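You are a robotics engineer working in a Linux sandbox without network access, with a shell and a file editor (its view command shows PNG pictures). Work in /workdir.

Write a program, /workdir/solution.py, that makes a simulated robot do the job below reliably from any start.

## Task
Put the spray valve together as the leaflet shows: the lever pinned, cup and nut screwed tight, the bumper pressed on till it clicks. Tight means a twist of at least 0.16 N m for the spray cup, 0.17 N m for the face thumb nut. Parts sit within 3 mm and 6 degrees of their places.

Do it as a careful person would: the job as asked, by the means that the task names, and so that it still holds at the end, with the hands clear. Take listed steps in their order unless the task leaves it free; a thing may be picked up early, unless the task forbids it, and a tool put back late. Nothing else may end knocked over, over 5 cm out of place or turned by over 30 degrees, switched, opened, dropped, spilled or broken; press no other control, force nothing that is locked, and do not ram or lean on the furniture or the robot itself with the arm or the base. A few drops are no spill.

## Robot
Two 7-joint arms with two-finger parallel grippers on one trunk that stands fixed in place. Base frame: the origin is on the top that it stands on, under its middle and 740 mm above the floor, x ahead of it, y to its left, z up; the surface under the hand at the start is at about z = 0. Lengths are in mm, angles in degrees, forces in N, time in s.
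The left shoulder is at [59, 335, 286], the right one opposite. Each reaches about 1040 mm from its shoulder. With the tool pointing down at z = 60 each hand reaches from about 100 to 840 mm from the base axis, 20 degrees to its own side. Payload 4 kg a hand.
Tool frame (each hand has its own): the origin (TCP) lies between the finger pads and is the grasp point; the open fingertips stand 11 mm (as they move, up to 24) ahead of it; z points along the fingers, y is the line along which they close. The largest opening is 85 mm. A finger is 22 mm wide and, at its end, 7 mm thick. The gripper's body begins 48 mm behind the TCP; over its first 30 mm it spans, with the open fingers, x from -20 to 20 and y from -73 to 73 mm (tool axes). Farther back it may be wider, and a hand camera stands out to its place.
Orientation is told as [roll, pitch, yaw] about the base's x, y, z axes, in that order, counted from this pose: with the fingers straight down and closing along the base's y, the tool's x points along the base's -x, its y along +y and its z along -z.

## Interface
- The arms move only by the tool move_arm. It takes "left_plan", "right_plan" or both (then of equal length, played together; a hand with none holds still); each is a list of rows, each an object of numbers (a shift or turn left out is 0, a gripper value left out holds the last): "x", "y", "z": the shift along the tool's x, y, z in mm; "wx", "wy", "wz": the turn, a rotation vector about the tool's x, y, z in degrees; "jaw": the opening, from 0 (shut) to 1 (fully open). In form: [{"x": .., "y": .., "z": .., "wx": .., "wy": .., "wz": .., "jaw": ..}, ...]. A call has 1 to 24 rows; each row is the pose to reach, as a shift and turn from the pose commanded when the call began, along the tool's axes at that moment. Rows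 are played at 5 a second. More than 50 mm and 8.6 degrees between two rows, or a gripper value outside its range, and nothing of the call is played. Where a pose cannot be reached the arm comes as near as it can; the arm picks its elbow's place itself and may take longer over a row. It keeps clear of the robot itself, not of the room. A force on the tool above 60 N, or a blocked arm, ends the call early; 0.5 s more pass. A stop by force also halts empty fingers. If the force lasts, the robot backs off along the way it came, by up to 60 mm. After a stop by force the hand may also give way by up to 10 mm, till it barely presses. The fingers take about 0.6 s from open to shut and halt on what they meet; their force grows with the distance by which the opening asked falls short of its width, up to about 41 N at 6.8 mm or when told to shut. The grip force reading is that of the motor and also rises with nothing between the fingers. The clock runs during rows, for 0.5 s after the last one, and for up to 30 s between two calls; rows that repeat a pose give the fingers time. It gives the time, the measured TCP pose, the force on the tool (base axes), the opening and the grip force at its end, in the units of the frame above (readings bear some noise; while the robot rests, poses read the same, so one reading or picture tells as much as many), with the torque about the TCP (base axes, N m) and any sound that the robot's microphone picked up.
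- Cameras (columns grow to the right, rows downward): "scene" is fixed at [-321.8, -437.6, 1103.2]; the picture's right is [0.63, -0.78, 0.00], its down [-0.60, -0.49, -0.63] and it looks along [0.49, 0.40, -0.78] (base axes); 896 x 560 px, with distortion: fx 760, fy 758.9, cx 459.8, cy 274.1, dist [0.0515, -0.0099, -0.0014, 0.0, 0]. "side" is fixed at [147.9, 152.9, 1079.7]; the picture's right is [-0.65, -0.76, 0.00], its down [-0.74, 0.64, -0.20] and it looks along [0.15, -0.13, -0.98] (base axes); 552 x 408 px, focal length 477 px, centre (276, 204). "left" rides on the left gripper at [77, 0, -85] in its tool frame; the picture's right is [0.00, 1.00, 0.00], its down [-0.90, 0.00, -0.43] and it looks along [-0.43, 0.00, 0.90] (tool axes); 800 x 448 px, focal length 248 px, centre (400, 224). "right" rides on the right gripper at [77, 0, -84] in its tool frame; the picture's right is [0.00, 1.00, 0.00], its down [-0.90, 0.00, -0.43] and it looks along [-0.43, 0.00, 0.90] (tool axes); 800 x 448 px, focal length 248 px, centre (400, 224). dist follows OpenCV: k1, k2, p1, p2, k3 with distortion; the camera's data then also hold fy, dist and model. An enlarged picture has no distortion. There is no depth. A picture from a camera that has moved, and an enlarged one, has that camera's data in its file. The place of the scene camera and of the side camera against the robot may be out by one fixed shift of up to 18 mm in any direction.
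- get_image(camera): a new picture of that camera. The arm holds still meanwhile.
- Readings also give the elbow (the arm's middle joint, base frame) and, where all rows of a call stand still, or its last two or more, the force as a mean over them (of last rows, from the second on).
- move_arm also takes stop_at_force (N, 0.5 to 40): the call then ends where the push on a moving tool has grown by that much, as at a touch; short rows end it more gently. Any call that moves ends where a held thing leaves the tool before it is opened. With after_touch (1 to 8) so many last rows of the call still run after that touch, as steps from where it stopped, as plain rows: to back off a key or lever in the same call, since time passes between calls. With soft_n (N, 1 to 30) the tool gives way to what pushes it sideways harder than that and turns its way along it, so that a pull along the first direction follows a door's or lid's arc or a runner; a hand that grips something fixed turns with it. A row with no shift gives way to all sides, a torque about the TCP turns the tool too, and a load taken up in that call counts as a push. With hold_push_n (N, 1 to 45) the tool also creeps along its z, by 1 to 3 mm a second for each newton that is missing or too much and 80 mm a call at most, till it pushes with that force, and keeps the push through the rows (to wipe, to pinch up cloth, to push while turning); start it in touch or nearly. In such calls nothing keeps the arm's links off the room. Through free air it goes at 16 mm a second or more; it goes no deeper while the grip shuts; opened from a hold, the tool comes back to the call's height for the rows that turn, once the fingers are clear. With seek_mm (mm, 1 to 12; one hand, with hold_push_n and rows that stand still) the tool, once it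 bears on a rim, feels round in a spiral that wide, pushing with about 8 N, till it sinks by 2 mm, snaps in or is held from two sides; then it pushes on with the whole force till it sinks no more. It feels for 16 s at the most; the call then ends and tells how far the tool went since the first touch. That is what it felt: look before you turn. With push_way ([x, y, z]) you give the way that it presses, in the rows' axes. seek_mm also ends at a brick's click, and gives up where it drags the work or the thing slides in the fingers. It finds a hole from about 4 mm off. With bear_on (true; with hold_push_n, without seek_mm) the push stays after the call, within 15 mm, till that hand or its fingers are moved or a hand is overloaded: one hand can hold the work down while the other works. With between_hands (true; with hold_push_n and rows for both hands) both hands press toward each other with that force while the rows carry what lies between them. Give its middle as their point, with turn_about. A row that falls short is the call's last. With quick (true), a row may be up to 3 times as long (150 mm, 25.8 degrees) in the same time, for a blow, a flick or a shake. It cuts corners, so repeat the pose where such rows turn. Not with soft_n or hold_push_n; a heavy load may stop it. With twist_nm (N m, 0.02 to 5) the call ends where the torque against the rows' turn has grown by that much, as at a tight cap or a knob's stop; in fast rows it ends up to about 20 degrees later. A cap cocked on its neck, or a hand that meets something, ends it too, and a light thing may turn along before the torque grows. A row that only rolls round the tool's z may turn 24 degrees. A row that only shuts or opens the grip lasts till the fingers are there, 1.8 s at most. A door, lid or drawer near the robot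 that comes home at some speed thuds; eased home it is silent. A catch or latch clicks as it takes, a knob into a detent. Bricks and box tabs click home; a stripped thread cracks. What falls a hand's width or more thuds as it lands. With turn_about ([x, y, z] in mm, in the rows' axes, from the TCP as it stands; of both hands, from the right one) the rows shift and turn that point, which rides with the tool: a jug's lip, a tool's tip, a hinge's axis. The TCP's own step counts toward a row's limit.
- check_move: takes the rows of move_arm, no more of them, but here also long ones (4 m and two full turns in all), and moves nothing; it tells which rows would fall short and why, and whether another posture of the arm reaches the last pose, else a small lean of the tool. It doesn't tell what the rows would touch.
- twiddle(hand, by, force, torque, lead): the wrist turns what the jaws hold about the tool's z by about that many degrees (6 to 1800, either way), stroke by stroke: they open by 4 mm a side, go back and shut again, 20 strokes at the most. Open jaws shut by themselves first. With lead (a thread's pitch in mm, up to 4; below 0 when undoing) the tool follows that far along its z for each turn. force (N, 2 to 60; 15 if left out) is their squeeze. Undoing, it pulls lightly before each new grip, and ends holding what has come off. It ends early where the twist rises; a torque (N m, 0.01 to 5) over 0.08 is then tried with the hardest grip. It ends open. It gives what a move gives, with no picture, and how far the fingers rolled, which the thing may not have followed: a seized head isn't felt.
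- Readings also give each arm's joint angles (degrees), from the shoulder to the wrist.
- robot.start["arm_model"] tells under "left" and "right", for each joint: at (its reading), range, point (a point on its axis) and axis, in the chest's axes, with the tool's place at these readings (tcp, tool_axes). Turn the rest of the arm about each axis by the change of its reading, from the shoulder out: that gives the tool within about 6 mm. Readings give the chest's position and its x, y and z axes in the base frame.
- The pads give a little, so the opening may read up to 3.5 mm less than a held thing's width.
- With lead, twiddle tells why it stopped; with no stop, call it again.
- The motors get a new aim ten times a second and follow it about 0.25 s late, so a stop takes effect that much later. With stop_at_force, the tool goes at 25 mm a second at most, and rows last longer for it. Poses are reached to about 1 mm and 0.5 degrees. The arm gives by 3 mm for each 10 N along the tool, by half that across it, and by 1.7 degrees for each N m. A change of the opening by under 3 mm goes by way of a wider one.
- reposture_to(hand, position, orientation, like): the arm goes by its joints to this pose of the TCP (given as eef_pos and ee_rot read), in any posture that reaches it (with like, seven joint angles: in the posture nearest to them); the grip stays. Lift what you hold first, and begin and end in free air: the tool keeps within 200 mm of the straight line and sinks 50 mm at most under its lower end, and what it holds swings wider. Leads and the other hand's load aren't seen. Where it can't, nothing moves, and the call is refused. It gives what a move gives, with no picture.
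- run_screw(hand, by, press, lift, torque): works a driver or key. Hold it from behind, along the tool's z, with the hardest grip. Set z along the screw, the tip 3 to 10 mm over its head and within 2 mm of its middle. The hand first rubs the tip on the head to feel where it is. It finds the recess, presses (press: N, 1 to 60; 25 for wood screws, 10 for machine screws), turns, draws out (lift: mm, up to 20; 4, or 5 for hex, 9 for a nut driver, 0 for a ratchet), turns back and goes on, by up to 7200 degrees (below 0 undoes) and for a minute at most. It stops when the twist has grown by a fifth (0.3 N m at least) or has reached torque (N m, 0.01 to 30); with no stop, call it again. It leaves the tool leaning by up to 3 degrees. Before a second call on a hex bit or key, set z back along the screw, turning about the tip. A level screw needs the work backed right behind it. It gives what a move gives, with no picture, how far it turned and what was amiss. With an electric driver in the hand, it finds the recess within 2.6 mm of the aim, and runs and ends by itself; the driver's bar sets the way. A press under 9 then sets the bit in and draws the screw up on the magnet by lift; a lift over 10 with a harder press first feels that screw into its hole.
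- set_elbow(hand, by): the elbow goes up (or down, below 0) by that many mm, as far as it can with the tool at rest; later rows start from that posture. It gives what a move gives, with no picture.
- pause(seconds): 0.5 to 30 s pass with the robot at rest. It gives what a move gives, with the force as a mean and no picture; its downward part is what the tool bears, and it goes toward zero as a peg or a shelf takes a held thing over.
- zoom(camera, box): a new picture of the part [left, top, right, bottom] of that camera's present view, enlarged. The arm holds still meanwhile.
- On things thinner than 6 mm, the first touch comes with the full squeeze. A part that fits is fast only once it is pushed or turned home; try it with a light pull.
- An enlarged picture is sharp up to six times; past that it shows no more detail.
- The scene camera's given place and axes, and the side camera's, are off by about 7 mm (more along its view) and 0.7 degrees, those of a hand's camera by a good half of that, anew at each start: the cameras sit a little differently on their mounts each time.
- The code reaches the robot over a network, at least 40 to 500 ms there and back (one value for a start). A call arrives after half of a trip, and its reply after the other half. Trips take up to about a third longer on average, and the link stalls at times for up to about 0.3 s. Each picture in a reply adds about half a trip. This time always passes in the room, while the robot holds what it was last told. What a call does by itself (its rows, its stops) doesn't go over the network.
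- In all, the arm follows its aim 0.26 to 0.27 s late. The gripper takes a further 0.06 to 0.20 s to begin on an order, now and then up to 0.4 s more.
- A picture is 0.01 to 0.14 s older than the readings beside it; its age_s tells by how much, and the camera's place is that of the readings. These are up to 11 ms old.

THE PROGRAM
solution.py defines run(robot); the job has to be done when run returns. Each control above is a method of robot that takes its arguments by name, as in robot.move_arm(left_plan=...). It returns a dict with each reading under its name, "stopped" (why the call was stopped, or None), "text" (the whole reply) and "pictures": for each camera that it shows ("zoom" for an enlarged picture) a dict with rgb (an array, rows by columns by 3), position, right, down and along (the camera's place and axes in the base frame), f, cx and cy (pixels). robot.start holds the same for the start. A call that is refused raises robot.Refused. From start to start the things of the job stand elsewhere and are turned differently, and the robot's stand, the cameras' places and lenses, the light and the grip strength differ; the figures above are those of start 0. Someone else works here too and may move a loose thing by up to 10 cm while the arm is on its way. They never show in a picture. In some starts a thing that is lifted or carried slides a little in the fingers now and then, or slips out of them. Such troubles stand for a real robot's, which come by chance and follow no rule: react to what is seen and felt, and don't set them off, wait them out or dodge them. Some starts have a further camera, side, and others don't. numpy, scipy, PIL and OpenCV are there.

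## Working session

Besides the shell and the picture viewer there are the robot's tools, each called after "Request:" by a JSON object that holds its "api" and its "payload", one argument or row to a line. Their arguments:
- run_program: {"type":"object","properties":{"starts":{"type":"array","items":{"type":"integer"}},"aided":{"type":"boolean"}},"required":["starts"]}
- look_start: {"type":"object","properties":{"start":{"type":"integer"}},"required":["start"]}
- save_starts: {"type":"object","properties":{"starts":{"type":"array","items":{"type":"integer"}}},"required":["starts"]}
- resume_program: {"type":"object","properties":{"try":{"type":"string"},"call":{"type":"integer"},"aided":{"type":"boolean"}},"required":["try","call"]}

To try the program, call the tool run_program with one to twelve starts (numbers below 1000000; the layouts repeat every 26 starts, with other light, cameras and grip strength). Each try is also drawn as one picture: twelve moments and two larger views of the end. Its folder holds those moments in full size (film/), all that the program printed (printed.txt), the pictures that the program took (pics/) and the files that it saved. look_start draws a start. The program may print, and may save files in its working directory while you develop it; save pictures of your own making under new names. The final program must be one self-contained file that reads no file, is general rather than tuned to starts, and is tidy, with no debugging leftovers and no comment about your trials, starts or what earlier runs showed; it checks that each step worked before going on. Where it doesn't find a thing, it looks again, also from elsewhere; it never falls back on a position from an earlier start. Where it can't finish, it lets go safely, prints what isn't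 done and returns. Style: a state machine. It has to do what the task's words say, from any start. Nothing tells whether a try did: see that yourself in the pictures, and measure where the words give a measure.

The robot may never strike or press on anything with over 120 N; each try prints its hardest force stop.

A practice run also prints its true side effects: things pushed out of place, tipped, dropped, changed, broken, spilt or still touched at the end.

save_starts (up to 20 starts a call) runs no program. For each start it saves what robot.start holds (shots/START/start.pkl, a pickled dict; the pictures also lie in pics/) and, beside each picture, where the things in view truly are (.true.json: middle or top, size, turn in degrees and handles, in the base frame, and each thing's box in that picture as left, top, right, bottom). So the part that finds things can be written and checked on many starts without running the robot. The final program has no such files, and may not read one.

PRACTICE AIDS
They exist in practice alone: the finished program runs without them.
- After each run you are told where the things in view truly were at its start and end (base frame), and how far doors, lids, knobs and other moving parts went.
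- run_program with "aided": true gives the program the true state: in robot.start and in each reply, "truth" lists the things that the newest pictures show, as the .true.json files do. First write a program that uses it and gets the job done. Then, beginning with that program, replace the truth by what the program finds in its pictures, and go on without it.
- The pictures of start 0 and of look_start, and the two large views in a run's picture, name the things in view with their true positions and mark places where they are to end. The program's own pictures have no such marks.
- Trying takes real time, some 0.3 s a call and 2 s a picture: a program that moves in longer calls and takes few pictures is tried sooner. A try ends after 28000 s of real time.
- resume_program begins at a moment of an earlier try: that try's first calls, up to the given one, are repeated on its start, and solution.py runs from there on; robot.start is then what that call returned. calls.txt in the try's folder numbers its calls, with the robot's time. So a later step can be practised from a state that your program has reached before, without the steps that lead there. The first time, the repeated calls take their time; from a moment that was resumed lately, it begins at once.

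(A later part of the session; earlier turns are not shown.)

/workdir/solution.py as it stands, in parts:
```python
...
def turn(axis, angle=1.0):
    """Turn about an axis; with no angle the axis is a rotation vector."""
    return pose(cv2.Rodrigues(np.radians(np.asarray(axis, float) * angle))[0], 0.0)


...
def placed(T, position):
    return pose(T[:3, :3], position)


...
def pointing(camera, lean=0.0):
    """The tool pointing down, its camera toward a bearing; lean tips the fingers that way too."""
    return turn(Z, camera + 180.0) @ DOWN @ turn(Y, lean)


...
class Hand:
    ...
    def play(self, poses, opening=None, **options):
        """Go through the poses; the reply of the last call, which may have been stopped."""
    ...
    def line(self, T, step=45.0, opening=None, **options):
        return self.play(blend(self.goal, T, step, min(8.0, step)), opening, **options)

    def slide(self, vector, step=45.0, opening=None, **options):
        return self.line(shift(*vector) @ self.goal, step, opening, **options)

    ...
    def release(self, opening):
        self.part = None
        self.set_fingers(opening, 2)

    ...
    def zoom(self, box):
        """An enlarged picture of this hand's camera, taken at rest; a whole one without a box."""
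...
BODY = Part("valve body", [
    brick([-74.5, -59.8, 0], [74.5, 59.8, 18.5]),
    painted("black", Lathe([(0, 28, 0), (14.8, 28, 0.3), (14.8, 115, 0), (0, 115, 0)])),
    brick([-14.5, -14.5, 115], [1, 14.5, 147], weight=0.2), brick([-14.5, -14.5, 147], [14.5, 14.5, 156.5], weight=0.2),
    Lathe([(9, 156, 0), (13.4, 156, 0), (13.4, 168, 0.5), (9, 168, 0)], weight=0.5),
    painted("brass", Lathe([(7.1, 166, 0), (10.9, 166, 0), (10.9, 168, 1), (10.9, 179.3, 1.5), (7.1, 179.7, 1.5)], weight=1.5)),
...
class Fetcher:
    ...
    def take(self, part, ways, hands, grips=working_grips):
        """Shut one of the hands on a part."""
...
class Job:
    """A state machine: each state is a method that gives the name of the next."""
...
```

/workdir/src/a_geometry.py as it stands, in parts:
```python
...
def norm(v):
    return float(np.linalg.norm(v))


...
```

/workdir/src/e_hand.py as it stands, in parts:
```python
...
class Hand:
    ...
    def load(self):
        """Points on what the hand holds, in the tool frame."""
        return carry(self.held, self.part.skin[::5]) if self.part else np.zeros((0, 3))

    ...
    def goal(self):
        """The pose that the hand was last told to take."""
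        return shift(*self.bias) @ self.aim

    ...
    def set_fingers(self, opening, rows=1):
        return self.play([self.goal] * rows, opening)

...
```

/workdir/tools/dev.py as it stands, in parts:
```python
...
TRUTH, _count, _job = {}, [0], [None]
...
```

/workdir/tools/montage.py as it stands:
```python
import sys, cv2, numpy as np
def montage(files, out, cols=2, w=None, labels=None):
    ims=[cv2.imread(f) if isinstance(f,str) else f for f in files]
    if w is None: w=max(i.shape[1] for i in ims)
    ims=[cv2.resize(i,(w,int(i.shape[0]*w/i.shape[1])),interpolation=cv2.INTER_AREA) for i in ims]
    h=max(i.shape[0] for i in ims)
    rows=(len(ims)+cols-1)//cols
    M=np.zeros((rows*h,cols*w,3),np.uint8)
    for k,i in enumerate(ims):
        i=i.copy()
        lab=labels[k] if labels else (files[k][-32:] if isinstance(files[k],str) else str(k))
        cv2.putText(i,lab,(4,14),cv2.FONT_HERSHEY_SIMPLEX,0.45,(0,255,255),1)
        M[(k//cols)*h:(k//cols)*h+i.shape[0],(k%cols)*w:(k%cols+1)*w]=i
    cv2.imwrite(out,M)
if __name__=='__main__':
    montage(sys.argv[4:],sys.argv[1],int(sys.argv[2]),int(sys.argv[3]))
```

```bash
cd /workdir; grep -v "zoom\|get_image" runs/037_start3/printed.txt | cut -c1-230 | sed -n 14,70p
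```

```text
#21 mv l16 stop_at_f=4.0 p=[396.3,87.5,157.9] r=[0,0,6] F=[0.4,0.2,-0.4] w=55.0 q=[12,29,-34,105,20,53,120] t=66 (5s)
#22 mv l4 stop_at_f=4.0 p=[395.3,88.6,150.5] r=[0,0,6] F=[0.5,0.3,-0.3] w=55.0 q=[12,29,-34,105,20,52,119] t=67 (1s)
  SEE body [23] sp=[2,2,0,0,0,0] sup=0.48 merit=0.42 moved=[0.0,-0.1,-0.0]/[-0.0,0.0,0.0] err=[0.2,-0.5,0.0] tilt=0 dyaw=-0.0 (0.7s)
#24 mv l1  p=[395.9,87.9,151.0] r=[-0,0,6] F=[0.6,-2.3,-0.1] w=29.9 q=[12,29,-34,105,20,51,119] t=69 (2s)
#25 mv l11 stop_at_f=40.0 p=[400.0,84.3,214.3] r=[-1,-1,6] F=[-0.6,-0.3,0.6] w=20.5 q=[10,24,-36,100,16,61,123] t=72 (3s) STOP: stopped in row 11 (left hand): the held thing left the tool
In stand_body: the valve body has left the fingers
STATE recover valve body call=25 t=72 real=112 
#26 mv l2 stop_at_f=8.0 p=[395.3,87.6,233.5] r=[0,0,6] F=[-0.5,0.4,-0.2] w=20.5 q=[9,23,-37,97,15,65,123] t=74 (1s)
#27 rp l  p=[359.4,490.6,375.3] r=[0,-0,-180] F=[-0.2,0.4,-0.3] w=20.5 q=[-24,4,5,90,-0,86,28] t=80 (4s)
STATE survey valve body call=27 t=80 real=117 
#28 rp l  p=[299.8,230.8,469.7] r=[0,-0,-0] F=[0.3,0.3,1.0] w=20.5 q=[79,-11,43,84,8,104,146] t=86 (4s)
#34 rp r  p=[299.4,-229.6,470.3] r=[-0,0,-0] F=[0.4,0.0,-0.5] w=84.9 q=[79,-11,44,83,8,105,146] t=94 (4s)
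STATE stand_body valve body call=39 t=94 real=162 
  PLAN valve body left cost=14 cam=-174 open=55 tcp=[395.6,89.3,150.0] (0.3s)
#40 rp r  p=[359.4,-489.8,375.9] r=[-0,0,-180] F=[0.4,0.3,0.4] w=84.9 q=[36,5,72,92,-5,87,36] t=131 (14s)
#41 rp l  p=[460.0,95.7,269.7] r=[0,0,6] F=[0.3,-1.2,0.2] w=20.5 q=[51,24,31,85,-12,74,156] t=133 (2s)
#42 mv l1  p=[459.8,95.6,269.9] r=[0,0,6] F=[-0.4,0.0,0.6] w=55.2 q=[51,24,31,85,-12,74,156] t=134 (1s)
#44 rp l  p=[395.5,89.6,235.1] r=[0,0,6] F=[0.5,-0.3,0.5] w=55.2 q=[64,20,39,99,-14,65,154] t=136 (1s)
  SEE body [43, 45] sp=[6,6,0,0,0,3] sup=0.45 merit=0.39 moved=[-0.5,0.3,-0.0]/[-0.0,0.0,-0.1] err=[1.1,0.6,0.0] tilt=0 dyaw=-0.4 (2.9s)
  SEE body [43, 45] sp=[2,2,0,0,0,1] sup=0.45 merit=0.39 moved=[-0.0,-0.0,-0.0]/[-0.0,0.0,-0.0] err=[1.1,0.6,0.0] tilt=0 dyaw=-0.4 (1.2s)
  PLAN valve body left cost=3 cam=-174 open=55 tcp=[395.1,89.6,150.0] (0.1s)
#46 mv l16 stop_at_f=4.0 p=[394.9,90.7,158.1] r=[0,0,6] F=[-0.4,-1.0,0.4] w=55.2 q=[61,27,36,107,-19,53,158] t=144 (4s)
#47 mv l1  p=[395.4,89.2,158.5] r=[0,0,6] F=[-0.3,0.6,0.8] w=55.2 q=[61,27,36,107,-19,53,158] t=145 (1s)
#48 mv l5 stop_at_f=4.0 p=[394.5,88.8,149.8] r=[0,0,5] F=[-0.3,0.0,-0.6] w=55.2 q=[61,28,35,107,-20,52,158] t=147 (1s)
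  SEE body [49] sp=[2,2,0,0,0,0] sup=0.48 merit=0.41 moved=[0.0,-0.1,-0.0]/[0.0,0.0,0.0] err=[1.1,0.5,0.0] tilt=0 dyaw=-0.4 (0.8s)
#50 mv l1  p=[394.6,89.4,150.1] r=[0,0,6] F=[0.5,2.9,-0.2] w=30.0 q=[61,28,35,107,-20,52,158] t=149 (1s)
#51 mv l11 stop_at_f=40.0 p=[392.9,89.8,190.4] r=[0,0,6] F=[0.8,-1.6,-24.0] w=29.7 q=[63,24,38,104,-17,58,156] t=152 (3s) STOP: stopped in row 11 (left hand): the force on the tool changed by as much as was asked
In stand_body: the left hand met something on its way
STATE recover valve body call=51 t=152 real=202 
#52 mv l5 stop_at_f=6.0 p=[396.0,89.9,199.6] r=[0,-0,6] F=[-0.9,2.8,-3.7] w=22.1 q=[64,23,38,103,-16,59,155] t=153 (1s) STOP: stopped in row 1 (left hand): the force on the tool changed by as much as was asked
In recover: the valve body has left the fingers
STATE recover valve body call=52 t=153 real=203 
#53 mv l2 stop_at_f=8.0 p=[395.6,89.1,204.2] r=[0,-0,6] F=[-1.0,-0.2,4.1] w=16.8 q=[64,23,38,103,-16,60,155] t=154 (1s) STOP: stopped in row 1 (left hand): the force on the tool changed by as much as was asked
#54 rp l  p=[360.5,489.6,375.2] r=[-0,0,180] F=[0.4,0.4,0.1] w=19.6 q=[40,6,76,92,-6,86,37] t=161 (4s)
STATE survey valve body call=54 t=161 real=209 
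#55 rp l  p=[299.4,230.0,470.0] r=[0,-0,-0] F=[0.0,-0.6,0.3] w=20.0 q=[81,-12,44,84,8,105,145] t=167 (3s)
#61 rp r  p=[299.3,-229.4,470.5] r=[0,0,-0] F=[0.3,-0.3,-0.6] w=84.9 q=[79,-11,43,83,8,105,146] t=175 (4s)
STATE stand_body valve body call=66 t=175 real=243 
  PLAN valve body right cost=14 cam=-175 open=55 tcp=[395.9,89.9,150.0] (0.1s)
#67 rp l  p=[359.7,489.7,376.0] r=[-0,0,180] F=[0.5,-0.2,0.0] w=19.7 q=[39,5,75,92,-5,86,36] t=202 (10s)
#68 rp r  p=[459.9,96.0,270.0] r=[0,0,5] F=[-1.0,0.2,0.4] w=84.9 q=[47,40,1,55,-1,85,139] t=205 (2s)
#69 mv r1  p=[459.7,95.7,270.3] r=[0,0,5] F=[-0.1,0.2,0.0] w=55.1 q=[47,40,1,55,-1,85,139] t=206 (1s)
#71 rp r  p=[395.6,90.1,235.6] r=[0,0,5] F=[-0.2,0.1,0.2] w=55.1 q=[50,34,-2,72,1,73,133] t=208 (1s)
  SEE body [70, 72] sp=[6,6,0,0,0,3] sup=0.42 merit=0.39 moved=[-0.1,-0.2,-0.0]/[-0.0,0.0,-0.1] err=[0.7,-0.3,0.0] tilt=0 dyaw=-0.0 (2.8s)
  SEE body [70, 72] sp=[2,2,0,0,0,1] sup=0.42 merit=0.39 moved=[0.0,0.0,-0.0]/[-0.0,0.0,-0.0] err=[0.7,-0.3,0.0] tilt=0 dyaw=-0.0 (1.3s)
  PLAN valve body right cost=1 cam=-175 open=55 tcp=[395.7,89.7,150.0] (0.1s)
#73 mv r16 stop_at_f=4.0 p=[394.7,90.1,157.9] r=[0,0,5] F=[0.2,-0.5,-0.2] w=55.1 q=[49,38,-3,80,2,62,132] t=216 (5s)
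#74 mv r5 stop_at_f=4.0 p=[394.9,90.3,149.6] r=[0,0,5] F=[0.4,-1.5,1.1] w=55.1 q=[49,39,-3,81,2,61,132] t=218 (2s)
  SEE body [75] sp=[2,2,0,0,0,0] sup=0.40 merit=0.34 moved=[0.2,0.1,-0.0]/[-0.0,0.0,0.0] err=[1.0,-0.2,0.0] tilt=0 dyaw=-0.0 (0.7s)
#76 mv r1  p=[394.9,90.0,149.6] r=[0,0,5] F=[-0.3,-0.5,-0.9] w=30.1 q=[49,39,-3,81,2,61,132] t=220 (2s)
#77 mv r11 stop_at_f=40.0 p=[393.6,88.8,196.6] r=[-1,1,5] F=[1.4,0.8,-30.1] w=30.1 q=[49,36,-4,76,3,69,132] t=223 (3s)
#78 mv r24 stop_at_f=10.0 p=[394.6,89.8,206.0] r=[-0,0,5] F=[0.5,0.6,0.1] w=10.0 q=[49,36,-4,75,3,70,132] t=224 (1s) STOP: stopped in row 1 (right hand): the force on the tool changed by as much as was asked
In stand_body: the valve body has left the fingers
STATE recover valve body call=78 t=224 real=279 
#79 mv r2 stop_at_f=8.0 p=[394.2,89.8,204.1] r=[-1,0,5] F=[-0.2,-0.1,-0.2] w=20.1 q=[49,36,-4,75,3,70,131] t=225 (1s) STOP: stopped in row 1 (right hand): the force on the tool changed by as much as was asked
#80 rp r  p=[359.2,-489.5,376.1] r=[0,-0,-180] F=[-0.8,-0.1,0.4] w=20.1 q=[37,5,72,92,-5,87,36] t=230 (4s)
STATE survey valve body call=80 t=230 real=284 
```

```bash
cd /workdir; cat tools/L.py | head -60; cat tmp/plan.py; sed -n 22,30p runs/037_start3/calls.txt | cut -c1-300
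```

```text
import glob,pickle,json,sys,os
sys.path.insert(0,'/workdir/tools')
exec(''.join(open(f).read() for f in sorted(glob.glob('/workdir/src/[a-z]_*.py')))+open('/workdir/tools/dev_old.py').read())
from montage import montage
_d=pickle.load(open('/workdir/shots/0/start.pkl','rb'))
LK={h:Linkage(_d['arm_model'][h],np.array(_d['chest position']),h) for h in('left','right')}
def he(v): return placed(turn(np.array(v[3:])),v[:3])
def loadview(f,corr=np.eye(4)):
    d=json.load(open(f[:-4]+'.json')); d['rgb']=cv2.imread(f)[...,::-1]; v=View(d,corr); v.tool=v.given@inverse(MOUNT); v.file=f; return v
def dots(v,pts,col=(0,0,255),img=None,r=10):
    im=v.rgb[...,::-1].copy() if img is None else img
    for p in v.project(pts).reshape(-1,2):
        if np.all(np.abs(p)<5000): cv2.circle(im,tuple((p*16).round().astype(int).tolist()),r,col,-1,cv2.LINE_AA,4)
    return im
def overlay(shape,T,v,scenery=(),col=(0,0,255),img=None,spacing=None,r=14):
    p=contour(shape,T,v,spacing or 7/scale_at(v,T[:3,3]),[*scenery,*fingers_in(v)])[0]
    return dots(v,carry(T,p),col,img,r)
def sheet(ims,cols=2,w=900,out='/workdir/tmp/m.png'):
    ims=[cv2.resize(i,(w,int(w*0.56)),interpolation=cv2.INTER_AREA) for i in ims]
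    while len(ims)%cols: ims.append(np.zeros_like(ims[0]))
    cv2.imwrite(out,np.vstack([np.hstack(ims[i:i+cols]) for i in range(0,len(ims),cols)]))
def V(run,n,side,opening=None,kind='zoom'):
    v=loadview(glob.glob('/workdir/runs/%03d_*/pics/%03d_%s.png'%(run,n,kind))[0],he(HE0[side])); v.opening=opening; return v
def tune(make,p0,jobs,names=None,steps=(0.6,0.4,0.25,0.2,0.15),prior=1.0):
    """jobs: list of (views, pose function of p, scenery); make(p)->shape. Least squares on all of p."""
    p=np.array(p0,float)
    E={id(v):Edges(v.rgb,1.2) for vs,_,_ in jobs for v in vs}
    for slack in steps:
        A,Ob,Me,W=[],[],[],[]
        shapes=[make(p+0.02*e) for e in np.eye(len(p))]; sh=make(p)
        for vs,pf,sc in jobs:
            T=pf(p)
            for v in vs:
                s=scale_at(v,T[:3,3]); 
                pts,d,w,idx=contour(sh,T,v,4/s,[*sc,*fingers_in(v)])
                if len(pts)<3: continue
                px,n=normals_of(v,carry(T,pts),d@T[:3,:3].T); s=np.median([scale_at(v,q) for q in carry(T,pts)[::5]])
                J=[]
                for k,sk in enumerate(shapes):
                    Tk=pf(p+0.02*np.eye(len(p))[k]); rows=[]
                    for piece in sk:
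                        for st,_ in piece.edges(carry(piece.inverse@inverse(Tk),v.eye),0.15):
                            rows.append(np.hstack([carry(piece.pose,st[:,:3]),st[:,3:]@piece.pose[:3,:3].T]))
                    q=np.zeros_like(pts)
                    for e in np.unique(idx):
                        m=idx==e; R=rows[min(e,len(rows)-1)]
                        j=((pts[m][:,None]-R[:,:3])**2).sum(2).argmin(1); a=R[j,:3]; t=R[j,3:]
                        q[m]=a+t*((pts[m]-a)*t).sum(1,keepdims=True)
                    J.append(q if k<0 else ((v.project(carry(Tk,q))-px)*n).sum(1)/0.02/s)
                o,me=E[id(v)].across(px,n,30)
                A.append(np.array(J).T); Ob.append(o/s); Me.append(me); W.append(w)
        A,Ob,Me,W=map(np.concatenate,(A,Ob,Me,W)); st=np.zeros(len(p)); ea=np.arange(len(A))
        for _ in range(8):
            pl=Me*np.exp(-0.5*((Ob-(A@st)[:,None])/slack)**2); b=pl.argmax(1); w=pl[ea,b]*W
            st=np.linalg.solve(A.T@(A*w[:,None])+prior*np.eye(len(p)),A.T@(w*Ob[ea,b])-prior*(p-p0))
        p+=st
    print('support %.2f'%(w.sum()/W.sum()),' '.join('%s=%.2f'%(n,x) for n,x in zip(names or range(len(p)),p)))
    return p
class Fake:
    class Refused(Exception): pass
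import sys; sys.path.insert(0,'/workdir/tools')
from L import *
import time
def mkjob(n):
    rb=Fake(); rb.start=pickle.load(open('/workdir/shots/%d/start.pkl'%n,'rb'))
    job=Job(rb); tr={}
    for f in glob.glob('/workdir/shots/%d/pics/*.true.json'%n):
        for t in json.load(open(f))['things']:
            k=t['name'].split()[-1]
            if k=='tray': k='trayL' if t['size'][2]>15 else 'trayR'
            tr[k]=t
    if 'trayL' not in tr: tr['trayL']=dict(tr['trayR'],centre=[tr['ring']['centre'][0]-30,tr['ring']['centre'][1]-60,0],yaw=tr['pin']['yaw'])
    b=job.bench
    for k,t in tr.items():
        T=true_pose(k,t); p=PARTS[k]
        if p in (LEAFLET,TRAY):
            T=placed(T,T[:3,3]*[1,1,0]); b.fixtures.append((p,T)); job.room.things[k]=(leaflet_solids if p is LEAFLET else tray_solids)(T)
        else: b.note(p,T)
    for p,T in b.places.items(): b.note_cradle(p,T)
    return job
if __name__=='__main__':
  for n in map(int,sys.argv[1:]):
    job=mkjob(n); b=job.bench; t0=time.time()
    goal=job.best_stand()
    s='%d stand (%d,%d,%d) %.1fs '%(n,goal[0,3],goal[1,3],bearing(goal[:3,0]),time.time()-t0)
    s+=str([p.name for p in LOOSE if clearance(carry(goal,PLATE),job.room.things[p.name])<12])
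    solids=job.room.solids(("table",BODY.name))
    for p in (BODY,*ORDER):
        t0=time.time()
        ways=functools.partial(carrying_ways,b.body,goal,solids=solids) if p is BODY else functools.partial(fitting_ways,p,b.body)
        hands=[job.hands[1]] if p is LEVER else [job.hands[0]] if p is PIN else job.hands
        try:
            pl=job.fetcher.plan(p,working_grips,ways,hands,1.0)
            s+=' %s:%s%.0f/%.0fs'%(p.name.split()[-1][:4],pl.hand.side[0],pl.cost,time.time()-t0)+('(%.0f)'%angle_between((pl.place@pl.grip)[:3,2],-Z) if pl.cost>=50 else '')
            if p is BODY:
                w=job.fetcher.best_way(pl.hand,BODY,ways(pl.grip))[1]; s+='(lift %.0f)'%(w[0][2,3]-150)
        except NoGrip:
            s+=' %s:NONE/%.0fs'%(p.name.split()[-1][:4],time.time()-t0); t0=time.time()
            try:
                T=b.places[p]; pl=job.fetcher.plan(p,moving_grips,lambda g:job.fetcher.setting_ways(p,T,g),job.hands,1.0)
                s+='>%s%.0f,lean%.0f/%.0fs'%(pl.hand.side[0],pl.cost,angle_between((pl.place@pl.grip)[:3,2],-Z),time.time()-t0)
            except NoGrip: s+='>STUCK/%.0fs'%(time.time()-t0)
        if p is BODY: b.note(BODY,goal)
        else: b.note_fitted(p,HOMES[p])
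    print(s,flush=True)
22 67.1 s move_arm
23 67.2 s zoom
24 69.1 s move_arm
25 72.4 s move_arm
26 73.8 s move_arm
27 79.5 s reposture_to
28 86.3 s reposture_to
29 86.4 s get_image
30 86.6 s zoom
```

```bash
cd /workdir; cat > tmp/bodies.py <<'E'
import json,glob,numpy as np
for n in range(13):
    T={}
    for f in glob.glob(f'shots/{n}/pics/*.true.json'):
        d=json.load(open(f))
        for t in (d if isinstance(d,list) else d.get('things')):
            T[t['name']+(str(round(t['centre'][1]/100)) if 'tray' in t['name'] else '')]=t
    b=T['spray valve body']; c=np.array(b['centre'][:2])
    near=[(k.split()[-1],int(np.linalg.norm(np.array(t['centre'][:2])-c))) for k,t in T.items() if 'tray' not in k and 'body' not in k and np.linalg.norm(np.array(t['centre'][:2])-c)<150]
    trays=[(t['centre'][:2],t['yaw']) for k,t in T.items() if 'tray' in k]
    print(n,b['centre'][:2],b['yaw'],near,trays,T.get('spray valve leaflet',{}).get('centre'))
E
python tmp/bodies.py
```

```text
0 [421.0, 144.0] 163.0 [('restrictor', 144)] [([390.0, -135.0], -90.0), ([383.0, 459.0], -91.0)] [672.0, 149.0, 133.0]
1 [236.0, -71.0] 107.0 [] [([309.0, 195.0], -92.0), ([340.0, -385.0], -90.0)] [625.0, -90.0, 133.0]
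2 [215.0, 94.0] -95.0 [] [([290.0, 355.0], -90.0), ([290.0, -235.0], -90.0)] [573.0, 47.0, 133.0]
3 [396.0, 88.0] -174.0 [('strainer', 120), ('nut', 149)] [([390.0, -185.0], -90.0), ([369.0, 432.0], -97.0)] [672.0, 120.0, 133.0]
4 [308.0, 110.0] -66.0 [('restrictor', 138), ('bumper', 135)] [([341.0, -185.0], -90.0), ([305.0, 411.0], -92.0)] [625.0, 110.0, 133.0]
5 [321.0, -44.0] 142.0 [] [([390.0, -335.0], -90.0), ([361.0, 295.0], -79.0)] [675.0, -40.0, 133.0]
6 [249.0, 106.0] -146.0 [] [([330.0, -218.0], -77.0), ([327.0, 393.0], -91.0)] [625.0, 110.0, 133.0]
7 [163.0, -68.0] -123.0 [] [([340.0, -335.0], -90.0)] [625.0, -40.0, 133.0]
8 [495.0, 14.0] -95.0 [] [([390.0, 255.0], -90.0), ([389.0, -362.0], -91.0)] [675.0, -40.0, 133.0]
9 [282.0, 35.0] -48.0 [] [([390.0, -285.0], -90.0), ([390.0, 305.0], -90.0)] [675.0, 10.0, 133.0]
10 [397.0, 96.0] -173.0 [] [([340.0, -185.0], -90.0), ([304.0, 395.0], -89.0)] [604.0, 192.0, 133.0]
11 [309.0, 59.0] 101.0 [] [([390.0, 355.0], -90.0), ([394.0, -217.0], -90.0)] [675.0, 60.0, 133.0]
12 [468.0, 110.0] -107.0 [] [([390.0, -135.0], -90.0)] [675.0, 160.0, 133.0]
```

```bash
cd /workdir; cat > tools/mk.sh <<'E'
#!/bin/bash
# usage: [EXP=file] mk.sh [stop expression] [resume pickle] [state] -> solution.py made of src + dev
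cd /workdir; cat src/[a-z]_*.py tools/dev.py $EXP > solution.py; python -m py_compile solution.py
python -c "import json,sys; a=sys.argv[1:]+['']*3; json.dump({'stop':a[0],'resume':a[1] and '/workdir/'+a[1],'state':a[2]},open('/workdir/tmp/conf.json','w'))" "$@"
E
cat > tmp/exp.py <<'E'

def _exp(self):
    global BODY_GRIPS
    BODY_GRIPS = [placed(pointing(camera), 142.0 * Z) for camera in (0.0, 180.0)]
    hand = self.worker = self.fetcher.take(BODY, lambda grip: [[self.bench.body @ grip]], self.hands[:1])
    def tell(what):
        r = self.link.readings
        hand.zoom(None)
        t = TRUTH["body"]
        print("  >>", what, "grip", r["left_grasp_force"], "torque", r["left_torque"], t["centre"], t["yaw"], t["tilt"])
    up = dict(hold_push_n=14.0, push_way=[0, 0, -1])
    tell("gripped")
    hand.play([hand.goal] * 8, **up); tell("lifted")
    hand.play([hand.goal] * 8, **up); tell("lifted again")
    B = self.bench.body
    hand.slide(-40 * B[:3, 1], 4.0, **up); tell("along y")
    hand.slide(40 * B[:3, 1], 8.0, **up); tell("back y")
    hand.line(hand.goal @ turn(Z, -90), 8.0, **up); tell("turned")
    hand.slide(-40 * B[:3, 1], 4.0, **up); tell("along x")
    hand.slide(40 * B[:3, 1], 8.0, **up); tell("back x")
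    hand.release(44); tell("released")
    return "end"
Job.exp = _exp
E
ls runs/037_start3/*.pkl; EXP=tmp/exp.py tools/mk.sh "" runs/037_start3/state_14.pkl exp
```

```text
runs/037_start3/sights.pkl
runs/037_start3/state_0.pkl
runs/037_start3/state_106.pkl
runs/037_start3/state_108.pkl
runs/037_start3/state_120.pkl
runs/037_start3/state_133.pkl
runs/037_start3/state_135.pkl
runs/037_start3/state_14.pkl
runs/037_start3/state_147.pkl
runs/037_start3/state_160.pkl
runs/037_start3/state_2.pkl
runs/037_start3/state_25.pkl
runs/037_start3/state_27.pkl
runs/037_start3/state_39.pkl
runs/037_start3/state_51.pkl
runs/037_start3/state_52.pkl
runs/037_start3/state_54.pkl
runs/037_start3/state_66.pkl
runs/037_start3/state_78.pkl
runs/037_start3/state_80.pkl
runs/037_start3/state_92.pkl
```

Request:
{"api": "resume_program", "payload": {
  "try": "037_start3",
  "call": 14,
  "aided": true
}}

```text
start 3: the program crashed; ended at 46 s after 16 calls; force stops 0; side effects: sprayer base is still touched; picture: runs/038_start3/film.png
truly, at the start (base frame, mm): spray valve body middle [396.0, 88.0, 90.0], turned -174.0 degrees; hold-open ring middle [406.0, 488.0, 15.0], turned -97.0 degrees; valve cartridge middle [272.0, 387.0, 19.0], turned -7.0 degrees; squeeze lever middle [358.0, -129.0, 20.0], turned -90.0 degrees; pivot pin middle [292.0, 492.0, 18.0], turned -97.0 degrees; mesh strainer middle [287.0, 139.0, 7.0], turned -94.0 degrees; flow restrictor middle [260.0, 215.0, 5.0], turned 118.0 degrees; face gasket middle [380.0, -240.0, 15.0], turned -90.0 degrees; spray face middle [256.0, -173.0, 10.0], turned 8.0 degrees; spray cup middle [473.0, -186.0, 27.0], turned 116.0 degrees; face thumb nut middle [492.0, -26.0, 8.0], turned -120.0 degrees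; rubber bumper middle [397.0, 248.0, 11.0], turned -166.0 degrees; grey parts tray middle [390.0, -185.0, 7.0], turned -90.0 degrees; spray valve leaflet middle [672.0, 120.0, 133.0], turned -90.0 degrees; grey parts tray middle [369.0, 432.0, 9.0], turned -97.0 degrees
truly, at the end (base frame, mm): spray valve body middle [396.0, 88.0, 90.0], turned -174.0 degrees; hold-open ring middle [406.0, 488.0, 15.0], turned -97.0 degrees; valve cartridge middle [272.0, 387.0, 19.0], turned -7.0 degrees; squeeze lever middle [358.0, -129.0, 20.0], turned -90.0 degrees; pivot pin middle [292.0, 492.0, 18.0], turned -97.0 degrees; mesh strainer middle [287.0, 139.0, 7.0], turned -94.0 degrees; flow restrictor middle [260.0, 215.0, 5.0], turned 118.0 degrees; face gasket middle [380.0, -240.0, 15.0], turned -90.0 degrees; spray face middle [256.0, -173.0, 10.0], turned 8.0 degrees; spray cup middle [473.0, -186.0, 27.0], turned 116.0 degrees; face thumb nut middle [492.0, -26.0, 8.0], turned -120.0 degrees; rubber bumper middle [397.0, 248.0, 11.0], turned -166.0 degrees; spray valve leaflet middle [672.0, 120.0, 133.0], turned -90.0 degrees; grey parts tray middle [390.0, -185.0, 7.0], turned -90.0 degrees; grey parts tray middle [369.0, 432.0, 9.0], turned -97.0 degrees
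[0,0,6] F=[0.8,-0.7,-0.7] w=55.0 q=[9,23,-37,97,15,65,124] t=28 (1s)
#20 zoom left
  SEE body [18, 20] sp=[6,6,0,0,0,3] sup=0.49 merit=0.43 moved=[-1.2,-0.0,-0.0]/[0.0,0.0,0.1] err=[0.3,-0.1,0.0] tilt=0 dyaw=-0.1 (2.8s)
  SEE body [18, 20] sp=[2,2,0,0,0,1] sup=0.49 merit=0.43 moved=[-0.0,0.0,-0.0]/[0.0,0.0,-0.0] err=[0.3,-0.1,0.0] tilt=0 dyaw=-0.1 (0.9s)
  PLAN valve body left cost=3 cam=-174 open=55 tcp=[396.3,87.9,142.0] (0.0s)
#21 mv l18 stop_at_f=4.0 p=[396.2,86.9,149.7] r=[0,0,6] F=[0.6,-1.0,-0.4] w=55.0 q=[12,30,-34,105,21,52,119] t=36 (4s)
#22 mv l1  p=[395.9,87.9,149.3] r=[0,0,6] F=[0.4,-0.2,-0.3] w=55.0 q=[12,30,-34,105,21,52,119] t=37 (1s)
#23 mv l4 stop_at_f=4.0 p=[396.0,88.2,140.9] r=[0,0,6] F=[-0.1,0.3,-0.1] w=55.0 q=[12,30,-34,106,21,50,118] t=38 (1s)
#24 zoom left
  SEE body [24] sp=[2,2,0,0,0,0] sup=0.48 merit=0.45 moved=[0.2,-0.2,-0.0]/[-0.0,0.0,-0.0] err=[0.4,-0.3,0.0] tilt=0 dyaw=-0.1 (0.6s)
#25 mv l1  p=[396.2,87.9,141.2] r=[0,0,6] F=[-0.7,-1.3,0.7] w=30.1 q=[12,30,-34,106,21,50,118] t=40 (1s)
#26 get_image left
  >> gripped grip 23.0 torque [0.27, -0.02, 0.07] [396.0, 88.0, 90.0] -174.0 0
#27 mv l8 hold_push=14.0 push_way=[0.0,0.0,-1.0] p=[396.1,88.5,141.5] r=[0,0,6] F=[4.3,-4.2,-14.5] w=30.1 q=[12,30,-34,106,21,50,118] t=43 (2s)
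#28 get_image left
  >> lifted grip 22.1 torque [-0.11, -0.01, 0.06] [396.0, 88.0, 90.0] -174.0 0
#29 mv l8 hold_push=14.0 push_way=[0.0,0.0,-1.0] p=[396.1,88.3,141.4] r=[0,0,6] F=[4.2,-3.5,-14.0] w=30.1 q=[12,30,-34,106,21,50,118] t=45 (2s)
#30 get_image left
  >> lifted again grip 22.6 torque [-0.08, -0.06, 0.01] [396.0, 88.0, 90.0] -174.0 0
Traceback (most recent call last):
  File "solution.py", line 2354, in run
    job.run(conf.get("state") or s["state"])
    ~~~~~~~^^^^^^^^^^^^^^^^^^^^^^^^^^^^^^^^^
  File "solution.py", line 1810, in run
    state = self.enter(state)
  File "solution.py", line 2325, in _enter
    return _plain_enter(self, state)
  File "solution.py", line 1817, in enter
    return getattr(self, state)()
           ~~~~~~~~~~~~~~~~~~~~^^
  File "solution.py", line 2369, in _exp
    B = self.bench.body
        ^^^^^^^^^^^^^^^
  File "solution.py", line 1438, in body
    return self.places[BODY]
           ~~~~~~~~~~~^^^^^^
KeyError: <<run_path>.Part object at 0x7fb68068fb10>
```

```bash
cd /workdir; sed -i 's/    B = self.bench.body/    B = hand.pose @ hand.held/' tmp/exp.py; EXP=tmp/exp.py tools/mk.sh "" runs/037_start3/state_14.pkl exp; python - <<'E'
import pickle,glob
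for n in range(13):
    d=pickle.load(open(f'/workdir/shots/{n}/start.pkl','rb'))
    if n==0: print([k for k in d]); print(d['text'][:300])
E
```

```text
['stopped', 'text', 'time_s', 'left_eef_pos', 'left_ee_rot', 'left_contact_force', 'left_torque', 'left_gripper_width', 'left_grasp_force', 'left_joint angles', 'left_elbow', 'right_eef_pos', 'right_ee_rot', 'right_contact_force', 'right_torque', 'right_gripper_width', 'right_grasp_force', 'right_joint angles', 'right_elbow', 'chest position', 'chest axes', 'pictures', 'arm_model']
time_s: 0.0
left_eef_pos: [487.5, 239.8, 310.7]
left_ee_rot: [0.0, 0.0, 0.0]
left_contact_force: [-0.2, -0.1, -0.4]
left_torque: [0.0, 0.01, 0.02]
left_gripper_width: 85.3
left_grasp_force: 0.0
left_joint angles: [-15.3, 22.7, -40.2, 83.1, 14.7, 79.5, 154.6]
left_elbow: [210.4, 375.2, 675.9]
right_e
```

Request:
{"api": "resume_program", "payload": {
  "try": "037_start3",
  "call": 14,
  "aided": true
}}

```text
start 3: the program ran to its end; ended at 61 s after 27 calls; force stops 0; side effects: none; picture: runs/039_start3/film.png
truly, at the start (base frame, mm): spray valve body middle [396.0, 88.0, 90.0], turned -174.0 degrees; hold-open ring middle [406.0, 488.0, 15.0], turned -97.0 degrees; valve cartridge middle [272.0, 387.0, 19.0], turned -7.0 degrees; squeeze lever middle [358.0, -129.0, 20.0], turned -90.0 degrees; pivot pin middle [292.0, 492.0, 18.0], turned -97.0 degrees; mesh strainer middle [287.0, 139.0, 7.0], turned -94.0 degrees; flow restrictor middle [260.0, 215.0, 5.0], turned 118.0 degrees; face gasket middle [380.0, -240.0, 15.0], turned -90.0 degrees; spray face middle [256.0, -173.0, 10.0], turned 8.0 degrees; spray cup middle [473.0, -186.0, 27.0], turned 116.0 degrees; face thumb nut middle [492.0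, -26.0, 8.0], turned -120.0 degrees; rubber bumper middle [397.0, 248.0, 11.0], turned -166.0 degrees; grey parts tray middle [390.0, -185.0, 7.0], turned -90.0 degrees; spray valve leaflet middle [672.0, 120.0, 133.0], turned -90.0 degrees; grey parts tray middle [369.0, 432.0, 9.0], turned -97.0 degrees
truly, at the end (base frame, mm): spray valve body middle [392.0, 101.0, 90.0], turned -84.0 degrees; hold-open ring middle [406.0, 488.0, 15.0], turned -97.0 degrees; valve cartridge middle [272.0, 387.0, 19.0], turned -7.0 degrees; squeeze lever middle [358.0, -129.0, 20.0], turned -90.0 degrees; pivot pin middle [292.0, 492.0, 18.0], turned -97.0 degrees; mesh strainer middle [287.0, 139.0, 7.0], turned -94.0 degrees; flow restrictor middle [260.0, 215.0, 5.0], turned 118.0 degrees; face gasket middle [380.0, -240.0, 15.0], turned -90.0 degrees; spray face middle [256.0, -173.0, 10.0], turned 8.0 degrees; spray cup middle [473.0, -186.0, 27.0], turned 116.0 degrees; face thumb nut middle [492.0, -26.0, 8.0], turned -120.0 degrees; rubber bumper middle [397.0, 248.0, 11.0], turned -166.0 degrees; spray valve leaflet middle [672.0, 120.0, 133.0], turned -90.0 degrees; grey parts tray middle [390.0, -185.0, 7.0], turned -90.0 degrees; grey parts tray middle [369.0, 432.0, 9.0], turned -97.0 degrees
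 (0.0s)
#21 mv l18 stop_at_f=4.0 p=[395.8,87.7,149.2] r=[0,-0,6] F=[-0.5,0.6,0.1] w=55.1 q=[12,29,-33,106,20,51,119] t=37 (4s)
#22 mv l4 stop_at_f=4.0 p=[396.1,88.8,142.1] r=[0,-0,6] F=[-0.3,0.3,-0.3] w=55.1 q=[13,30,-33,106,21,50,119] t=38 (1s)
#23 zoom left
  SEE body [23] sp=[2,2,0,0,0,0] sup=0.47 merit=0.44 moved=[0.1,0.3,-0.0]/[0.0,0.0,0.0] err=[0.3,-0.2,0.0] tilt=0 dyaw=-0.4 (0.8s)
#24 mv l1  p=[396.2,87.9,142.6] r=[0,-0,6] F=[0.2,-2.3,0.0] w=30.2 q=[13,30,-33,106,21,50,119] t=41 (1s)
#25 get_image left
  >> gripped grip 22.7 torque [-0.07, -0.16, 0.1] [396.0, 88.0, 90.0] -174.0 0
#26 mv l8 hold_push=14.0 push_way=[0.0,0.0,-1.0] p=[396.2,88.3,143.0] r=[-0,-0,6] F=[2.9,-4.7,-13.4] w=30.2 q=[12,30,-33,106,21,50,119] t=43 (2s)
#27 get_image left
  >> lifted grip 22.7 torque [-0.12, -0.04, 0.03] [396.0, 88.0, 90.0] -174.0 0
#28 mv l8 hold_push=14.0 push_way=[0.0,0.0,-1.0] p=[396.1,88.4,143.0] r=[-0,0,6] F=[3.3,-4.1,-14.6] w=30.2 q=[12,30,-33,106,21,50,119] t=46 (2s)
#29 get_image left
  >> lifted again grip 22.0 torque [-0.1, -0.06, 0.02] [396.0, 88.0, 90.0] -174.0 0
#30 mv l10 hold_push=14.0 push_way=[0.0,0.0,-1.0] p=[390.1,128.1,144.2] r=[-0,0,6] F=[1.2,-4.7,-15.6] w=30.2 q=[6,27,-34,111,20,48,124] t=48 (3s)
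#31 get_image left
  >> along y grip 22.3 torque [-0.16, 0.09, 0.07] [390.0, 127.0, 91.0] -174.0 1
#32 mv l5 hold_push=14.0 push_way=[0.0,0.0,-1.0] p=[394.6,94.5,145.5] r=[1,0,6] F=[-0.3,6.1,-12.8] w=30.2 q=[12,30,-33,106,21,52,119] t=50 (2s)
#33 get_image left
  >> back y grip 22.5 torque [0.29, 0.06, -0.09] [394.0, 96.0, 92.0] -174.0 2
#34 mv l12 hold_push=14.0 push_way=[0.0,0.0,-1.0] p=[396.5,88.3,152.0] r=[-0,-0,95] F=[1.6,-0.1,-15.3] w=32.7 q=[28,26,-11,106,7,50,42] t=53 (3s)
#35 get_image left
  >> turned grip 23.6 torque [0.13, -0.13, -0.35] [397.0, 88.0, 90.0] -92.0 0
#36 mv l10 hold_push=14.0 push_way=[0.0,0.0,-1.0] p=[393.4,121.9,161.9] r=[-0,1,95] F=[1.4,-9.5,-7.5] w=30.1 q=[22,22,-12,110,5,48,48] t=56 (2s)
#37 get_image left
  >> along x grip 23.2 torque [-0.33, -0.04, -0.02] [394.0, 114.0, 99.0] -85.0 8
#38 mv l5 hold_push=14.0 push_way=[0.0,0.0,-1.0] p=[393.5,92.9,163.9] r=[0,-1,96] F=[-7.0,10.0,-1.8] w=30.1 q=[27,24,-12,105,7,52,42] t=58 (2s)
#39 get_image left
  >> back x grip 22.8 torque [0.26, 0.26, 0.07] [393.0, 95.0, 94.0] -84.0 4
#40 mv l2  p=[393.4,94.7,163.6] r=[0,-1,96] F=[0.7,0.3,-0.5] w=43.5 q=[27,24,-12,105,6,52,42] t=60 (2s)
#41 get_image left
  >> released grip 0.1 torque [0.0, 0.01, -0.02] [392.0, 101.0, 90.0] -84.0 0
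```

```bash
cd /workdir; cat > tmp/exp.py <<'E'

def _exp(self):
    global BODY_GRIPS
    BODY_GRIPS = [placed(pointing(camera), 140.0 * Z) for camera in (0.0, 180.0)]
    hand = self.worker = self.fetcher.take(BODY, lambda grip: [[self.bench.body @ grip]], self.hands[:1])
    def tell(what):
        r = self.link.readings
        hand.zoom(None)
        t = TRUTH["body"]
        print("  >>", what, "grip", r["left_grasp_force"], "torque", r["left_torque"], t["centre"], t["yaw"], t["tilt"])
    def regrip():
        hand.set_fingers(40.0, 2)
        hand.line(placed(hand.goal, [*hand.goal[:2, 3], 140.0]), 8.0)
        hand.set_fingers(0.0)
    B = hand.pose @ hand.held
    hand.part = None
    for L, step, by in ((18.0, 4.0, -90), (18.0, 8.0, 90), (20.0, 4.0, -90), (16.0, 4.0, 90)):
        up = dict(hold_push_n=L, push_way=[0, 0, -1])
        hand.play([hand.goal] * 4, **up)
        hand.line(hand.goal @ turn(Z, by), step, **up); tell("turned %s %s" % (L, step))
        regrip()
    for L, step, by in ((18.0, 3.0, -60), (18.0, 6.0, 60)):
        up = dict(hold_push_n=L, push_way=[0, 0, -1])
        hand.play([hand.goal] * 4, **up)
        hand.slide(by * B[:3, 1], step, **up); tell("along y")
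        regrip()
    hand.release(44); tell("released")
    return "end"
Job.exp = _exp
E
EXP=tmp/exp.py tools/mk.sh "" runs/037_start3/state_14.pkl exp
```

```text
(no output)
```

Request:
{"api": "resume_program", "payload": {
  "try": "037_start3",
  "call": 14,
  "aided": true
}}

```text
start 3: the program ran to its end; ended at 103 s after 49 calls; force stops 0; side effects: none; picture: runs/040_start3/film.png
truly, at the start (base frame, mm): spray valve body middle [396.0, 88.0, 90.0], turned -174.0 degrees; hold-open ring middle [406.0, 488.0, 15.0], turned -97.0 degrees; valve cartridge middle [272.0, 387.0, 19.0], turned -7.0 degrees; squeeze lever middle [358.0, -129.0, 20.0], turned -90.0 degrees; pivot pin middle [292.0, 492.0, 18.0], turned -97.0 degrees; mesh strainer middle [287.0, 139.0, 7.0], turned -94.0 degrees; flow restrictor middle [260.0, 215.0, 5.0], turned 118.0 degrees; face gasket middle [380.0, -240.0, 15.0], turned -90.0 degrees; spray face middle [256.0, -173.0, 10.0], turned 8.0 degrees; spray cup middle [473.0, -186.0, 27.0], turned 116.0 degrees; face thumb nut middle [492.0, -26.0, 8.0], turned -120.0 degrees; rubber bumper middle [397.0, 248.0, 11.0], turned -166.0 degrees; grey parts tray middle [390.0, -185.0, 7.0], turned -90.0 degrees; spray valve leaflet middle [672.0, 120.0, 133.0], turned -90.0 degrees; grey parts tray middle [369.0, 432.0, 9.0], turned -97.0 degrees
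truly, at the end (base frame, mm): spray valve body middle [392.0, 90.0, 90.0], turned -174.0 degrees; hold-open ring middle [406.0, 488.0, 15.0], turned -97.0 degrees; valve cartridge middle [272.0, 387.0, 19.0], turned -7.0 degrees; squeeze lever middle [358.0, -129.0, 20.0], turned -90.0 degrees; pivot pin middle [292.0, 492.0, 18.0], turned -97.0 degrees; mesh strainer middle [287.0, 139.0, 7.0], turned -94.0 degrees; flow restrictor middle [260.0, 215.0, 5.0], turned 118.0 degrees; face gasket middle [380.0, -240.0, 15.0], turned -90.0 degrees; spray face middle [256.0, -173.0, 10.0], turned 8.0 degrees; spray cup middle [473.0, -186.0, 27.0], turned 116.0 degrees; face thumb nut middle [492.0, -26.0, 8.0], turned -120.0 degrees; rubber bumper middle [397.0, 248.0, 11.0], turned -166.0 degrees; spray valve leaflet middle [672.0, 120.0, 133.0], turned -90.0 degrees; grey parts tray middle [390.0, -185.0, 7.0], turned -90.0 degrees; grey parts tray middle [369.0, 432.0, 9.0], turned -97.0 degrees
.3,146.6] r=[0,0,96] F=[-0.5,-0.7,0.1] w=39.6 q=[26,26,-14,106,8,48,41] t=71 (1s)
#43 mv l1  p=[394.7,87.2,146.7] r=[0,0,96] F=[-3.1,0.4,0.7] w=29.8 q=[26,26,-14,106,8,48,41] t=72 (1s)
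#44 mv l4 hold_push=16.0 push_way=[0.0,0.0,-1.0] p=[394.6,88.4,146.7] r=[0,0,96] F=[1.1,0.3,-22.3] w=29.8 q=[26,26,-14,106,8,48,41] t=73 (2s)
#45 mv l23 hold_push=16.0 push_way=[0.0,0.0,-1.0] p=[395.2,87.8,161.0] r=[0,0,7] F=[-1.1,0.6,-13.9] w=30.5 q=[9,30,-38,104,22,54,117] t=79 (6s)
#46 get_image left
  >> turned 16.0 4.0 grip 24.3 torque [0.0, 0.09, 0.36] [391.0, 87.0, 90.0] -172.0 0
#47 mv l2  p=[395.5,87.7,161.3] r=[0,0,7] F=[0.4,0.2,0.3] w=40.1 q=[9,30,-38,104,22,54,117] t=81 (2s)
#48 mv l3  p=[395.4,86.8,143.1] r=[0,0,6] F=[0.3,0.3,-0.5] w=40.1 q=[10,31,-37,106,24,52,116] t=82 (1s)
#49 mv l1  p=[395.1,87.8,143.1] r=[0,0,6] F=[-1.6,2.5,0.9] w=30.2 q=[10,31,-37,106,24,52,116] t=83 (1s)
#50 mv l4 hold_push=18.0 push_way=[0.0,0.0,-1.0] p=[394.2,86.7,144.3] r=[0,0,6] F=[-2.0,-1.3,-19.8] w=30.1 q=[10,31,-38,106,24,52,116] t=84 (2s)
#51 mv l20 hold_push=18.0 push_way=[0.0,0.0,-1.0] p=[390.6,145.6,146.6] r=[-0,-0,6] F=[0.3,-2.0,-19.2] w=30.1 q=[0,27,-39,112,22,48,123] t=89 (6s)
#52 get_image left
  >> along y grip 24.5 torque [-0.07, -0.01, 0.02] [387.0, 144.0, 91.0] -174.0 1
#53 mv l2  p=[391.2,143.3,146.4] r=[-0,-0,6] F=[0.1,-0.6,0.2] w=39.7 q=[1,27,-39,112,23,48,122] t=91 (2s)
#54 mv l1  p=[389.6,146.0,145.0] r=[-0,-0,6] F=[-0.1,0.0,0.2] w=39.7 q=[0,27,-39,113,23,48,122] t=92 (1s)
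#55 mv l1  p=[390.0,143.9,145.7] r=[-0,-0,6] F=[0.0,-4.7,0.4] w=30.2 q=[1,27,-39,112,23,48,122] t=93 (1s)
#56 mv l4 hold_push=18.0 push_way=[0.0,0.0,-1.0] p=[389.7,145.5,146.4] r=[-0,0,6] F=[2.3,-3.2,-15.9] w=30.2 q=[0,27,-39,112,22,48,122] t=95 (2s)
#57 mv l10 hold_push=18.0 push_way=[0.0,0.0,-1.0] p=[395.7,87.8,149.6] r=[0,0,6] F=[-0.3,2.6,-18.0] w=30.2 q=[9,31,-38,105,24,53,116] t=97 (3s)
#58 get_image left
  >> along y grip 24.1 torque [0.07, 0.0, -0.08] [392.0, 88.0, 91.0] -174.0 1
#59 mv l2  p=[396.2,86.6,150.1] r=[-0,0,6] F=[-0.6,-0.4,0.1] w=39.7 q=[9,31,-38,105,24,52,116] t=99 (1s)
#60 mv l2  p=[395.6,87.1,140.9] r=[-0,0,6] F=[0.6,-0.3,-1.3] w=39.7 q=[9,32,-38,106,24,51,116] t=100 (1s)
#61 mv l1  p=[395.5,89.7,141.2] r=[0,0,6] F=[-0.4,3.0,1.6] w=29.9 q=[9,31,-38,106,24,51,116] t=101 (1s)
#62 mv l2  p=[395.5,89.7,141.2] r=[0,0,6] F=[-0.4,-0.1,0.5] w=43.6 q=[9,31,-38,106,24,51,116] t=103 (1s)
#63 get_image left
  >> released grip 0.1 torque [-0.01, -0.05, 0.01] [392.0, 90.0, 90.0] -174.0 0
```

```bash
cd /workdir; grep -v "zoom\|get_image" runs/040_start3/printed.txt | sed 's/ q=.*t=/ t=/' | cut -c1-200 | sed -n 12,36p
```

```text
#23 mv l4 stop_at_f=4.0 p=[395.7,88.2,140.0] r=[0,0,6] F=[0.7,0.7,0.9] w=55.0 t=38 (1s)
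  SEE body [24] sp=[2,2,0,0,0,0] sup=0.42 merit=0.39 moved=[0.3,0.3,-0.0]/[-0.0,0.0,-0.0] err=[0.5,-0.0,0.0] tilt=0 dyaw=-0.2 (0.7s)
#25 mv l1  p=[395.9,87.5,140.1] r=[0,0,6] F=[-0.4,-2.8,1.6] w=29.9 t=40 (1s)
#26 mv l4 hold_push=18.0 push_way=[0.0,0.0,-1.0] p=[394.8,89.2,140.9] r=[0,0,6] F=[2.8,-1.9,-17.2] w=29.9 t=42 (1s)
#27 mv l23 hold_push=18.0 push_way=[0.0,0.0,-1.0] p=[395.9,88.0,157.4] r=[0,0,95] F=[-0.7,1.3,-15.1] w=29.9 t=47 (5s)
  >> turned 18.0 4.0 grip 22.5 torque [-0.01, 0.02, -0.39] [396.0, 86.0, 90.0] -85.0 0
#29 mv l2  p=[395.9,88.0,157.4] r=[0,0,95] F=[0.3,-0.4,-0.2] w=39.7 t=49 (2s)
#30 mv l3  p=[395.7,87.9,144.6] r=[0,0,96] F=[-0.3,0.0,0.7] w=39.7 t=50 (1s)
#31 mv l1  p=[395.7,88.0,144.8] r=[0,0,95] F=[0.6,0.0,0.2] w=30.1 t=52 (1s)
#32 mv l4 hold_push=18.0 push_way=[0.0,0.0,-1.0] p=[395.0,88.9,145.2] r=[0,-0,96] F=[3.9,-1.2,-18.1] w=30.1 t=53 (2s)
#33 mv l12 hold_push=18.0 push_way=[0.0,0.0,-1.0] p=[395.4,88.0,157.7] r=[0,0,6] F=[-2.4,-0.5,-14.8] w=30.6 t=56 (4s)
  >> turned 18.0 8.0 grip 23.6 torque [0.0, 0.02, 0.29] [393.0, 88.0, 90.0] -172.0 0
#35 mv l2  p=[395.8,88.0,158.1] r=[0,0,7] F=[0.7,-0.2,0.7] w=40.1 t=58 (2s)
#36 mv l3  p=[395.5,87.6,144.1] r=[0,0,6] F=[-0.5,0.4,0.6] w=40.1 t=60 (1s)
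#37 mv l1  p=[395.0,88.1,143.9] r=[0,0,6] F=[-2.0,0.0,0.9] w=30.4 t=61 (1s)
#38 mv l4 hold_push=20.0 push_way=[0.0,0.0,-1.0] p=[395.1,88.7,145.2] r=[0,0,6] F=[-1.1,0.0,-23.1] w=29.9 t=62 (1s)
#39 mv l23 hold_push=20.0 push_way=[0.0,0.0,-1.0] p=[394.5,87.7,158.0] r=[0,0,96] F=[0.0,-0.6,-19.0] w=29.9 t=67 (6s)
  >> turned 20.0 4.0 grip 24.2 torque [0.0, 0.05, -0.2] [395.0, 84.0, 90.0] -85.0 0
#41 mv l2  p=[394.7,87.6,158.2] r=[0,0,95] F=[-0.5,-0.1,0.2] w=39.6 t=70 (2s)
#42 mv l3  p=[395.7,87.3,146.6] r=[0,0,96] F=[-0.5,-0.7,0.1] w=39.6 t=71 (1s)
#43 mv l1  p=[394.7,87.2,146.7] r=[0,0,96] F=[-3.1,0.4,0.7] w=29.8 t=72 (1s)
#44 mv l4 hold_push=16.0 push_way=[0.0,0.0,-1.0] p=[394.6,88.4,146.7] r=[0,0,96] F=[1.1,0.3,-22.3] w=29.8 t=73 (2s)
#45 mv l23 hold_push=16.0 push_way=[0.0,0.0,-1.0] p=[395.2,87.8,161.0] r=[0,0,7] F=[-1.1,0.6,-13.9] w=30.5 t=79 (6s)
  >> turned 16.0 4.0 grip 24.3 torque [0.0, 0.09, 0.36] [391.0, 87.0, 90.0] -172.0 0
#47 mv l2  p=[395.5,87.7,161.3] r=[0,0,7] F=[0.4,0.2,0.3] w=40.1 t=81 (2s)
```

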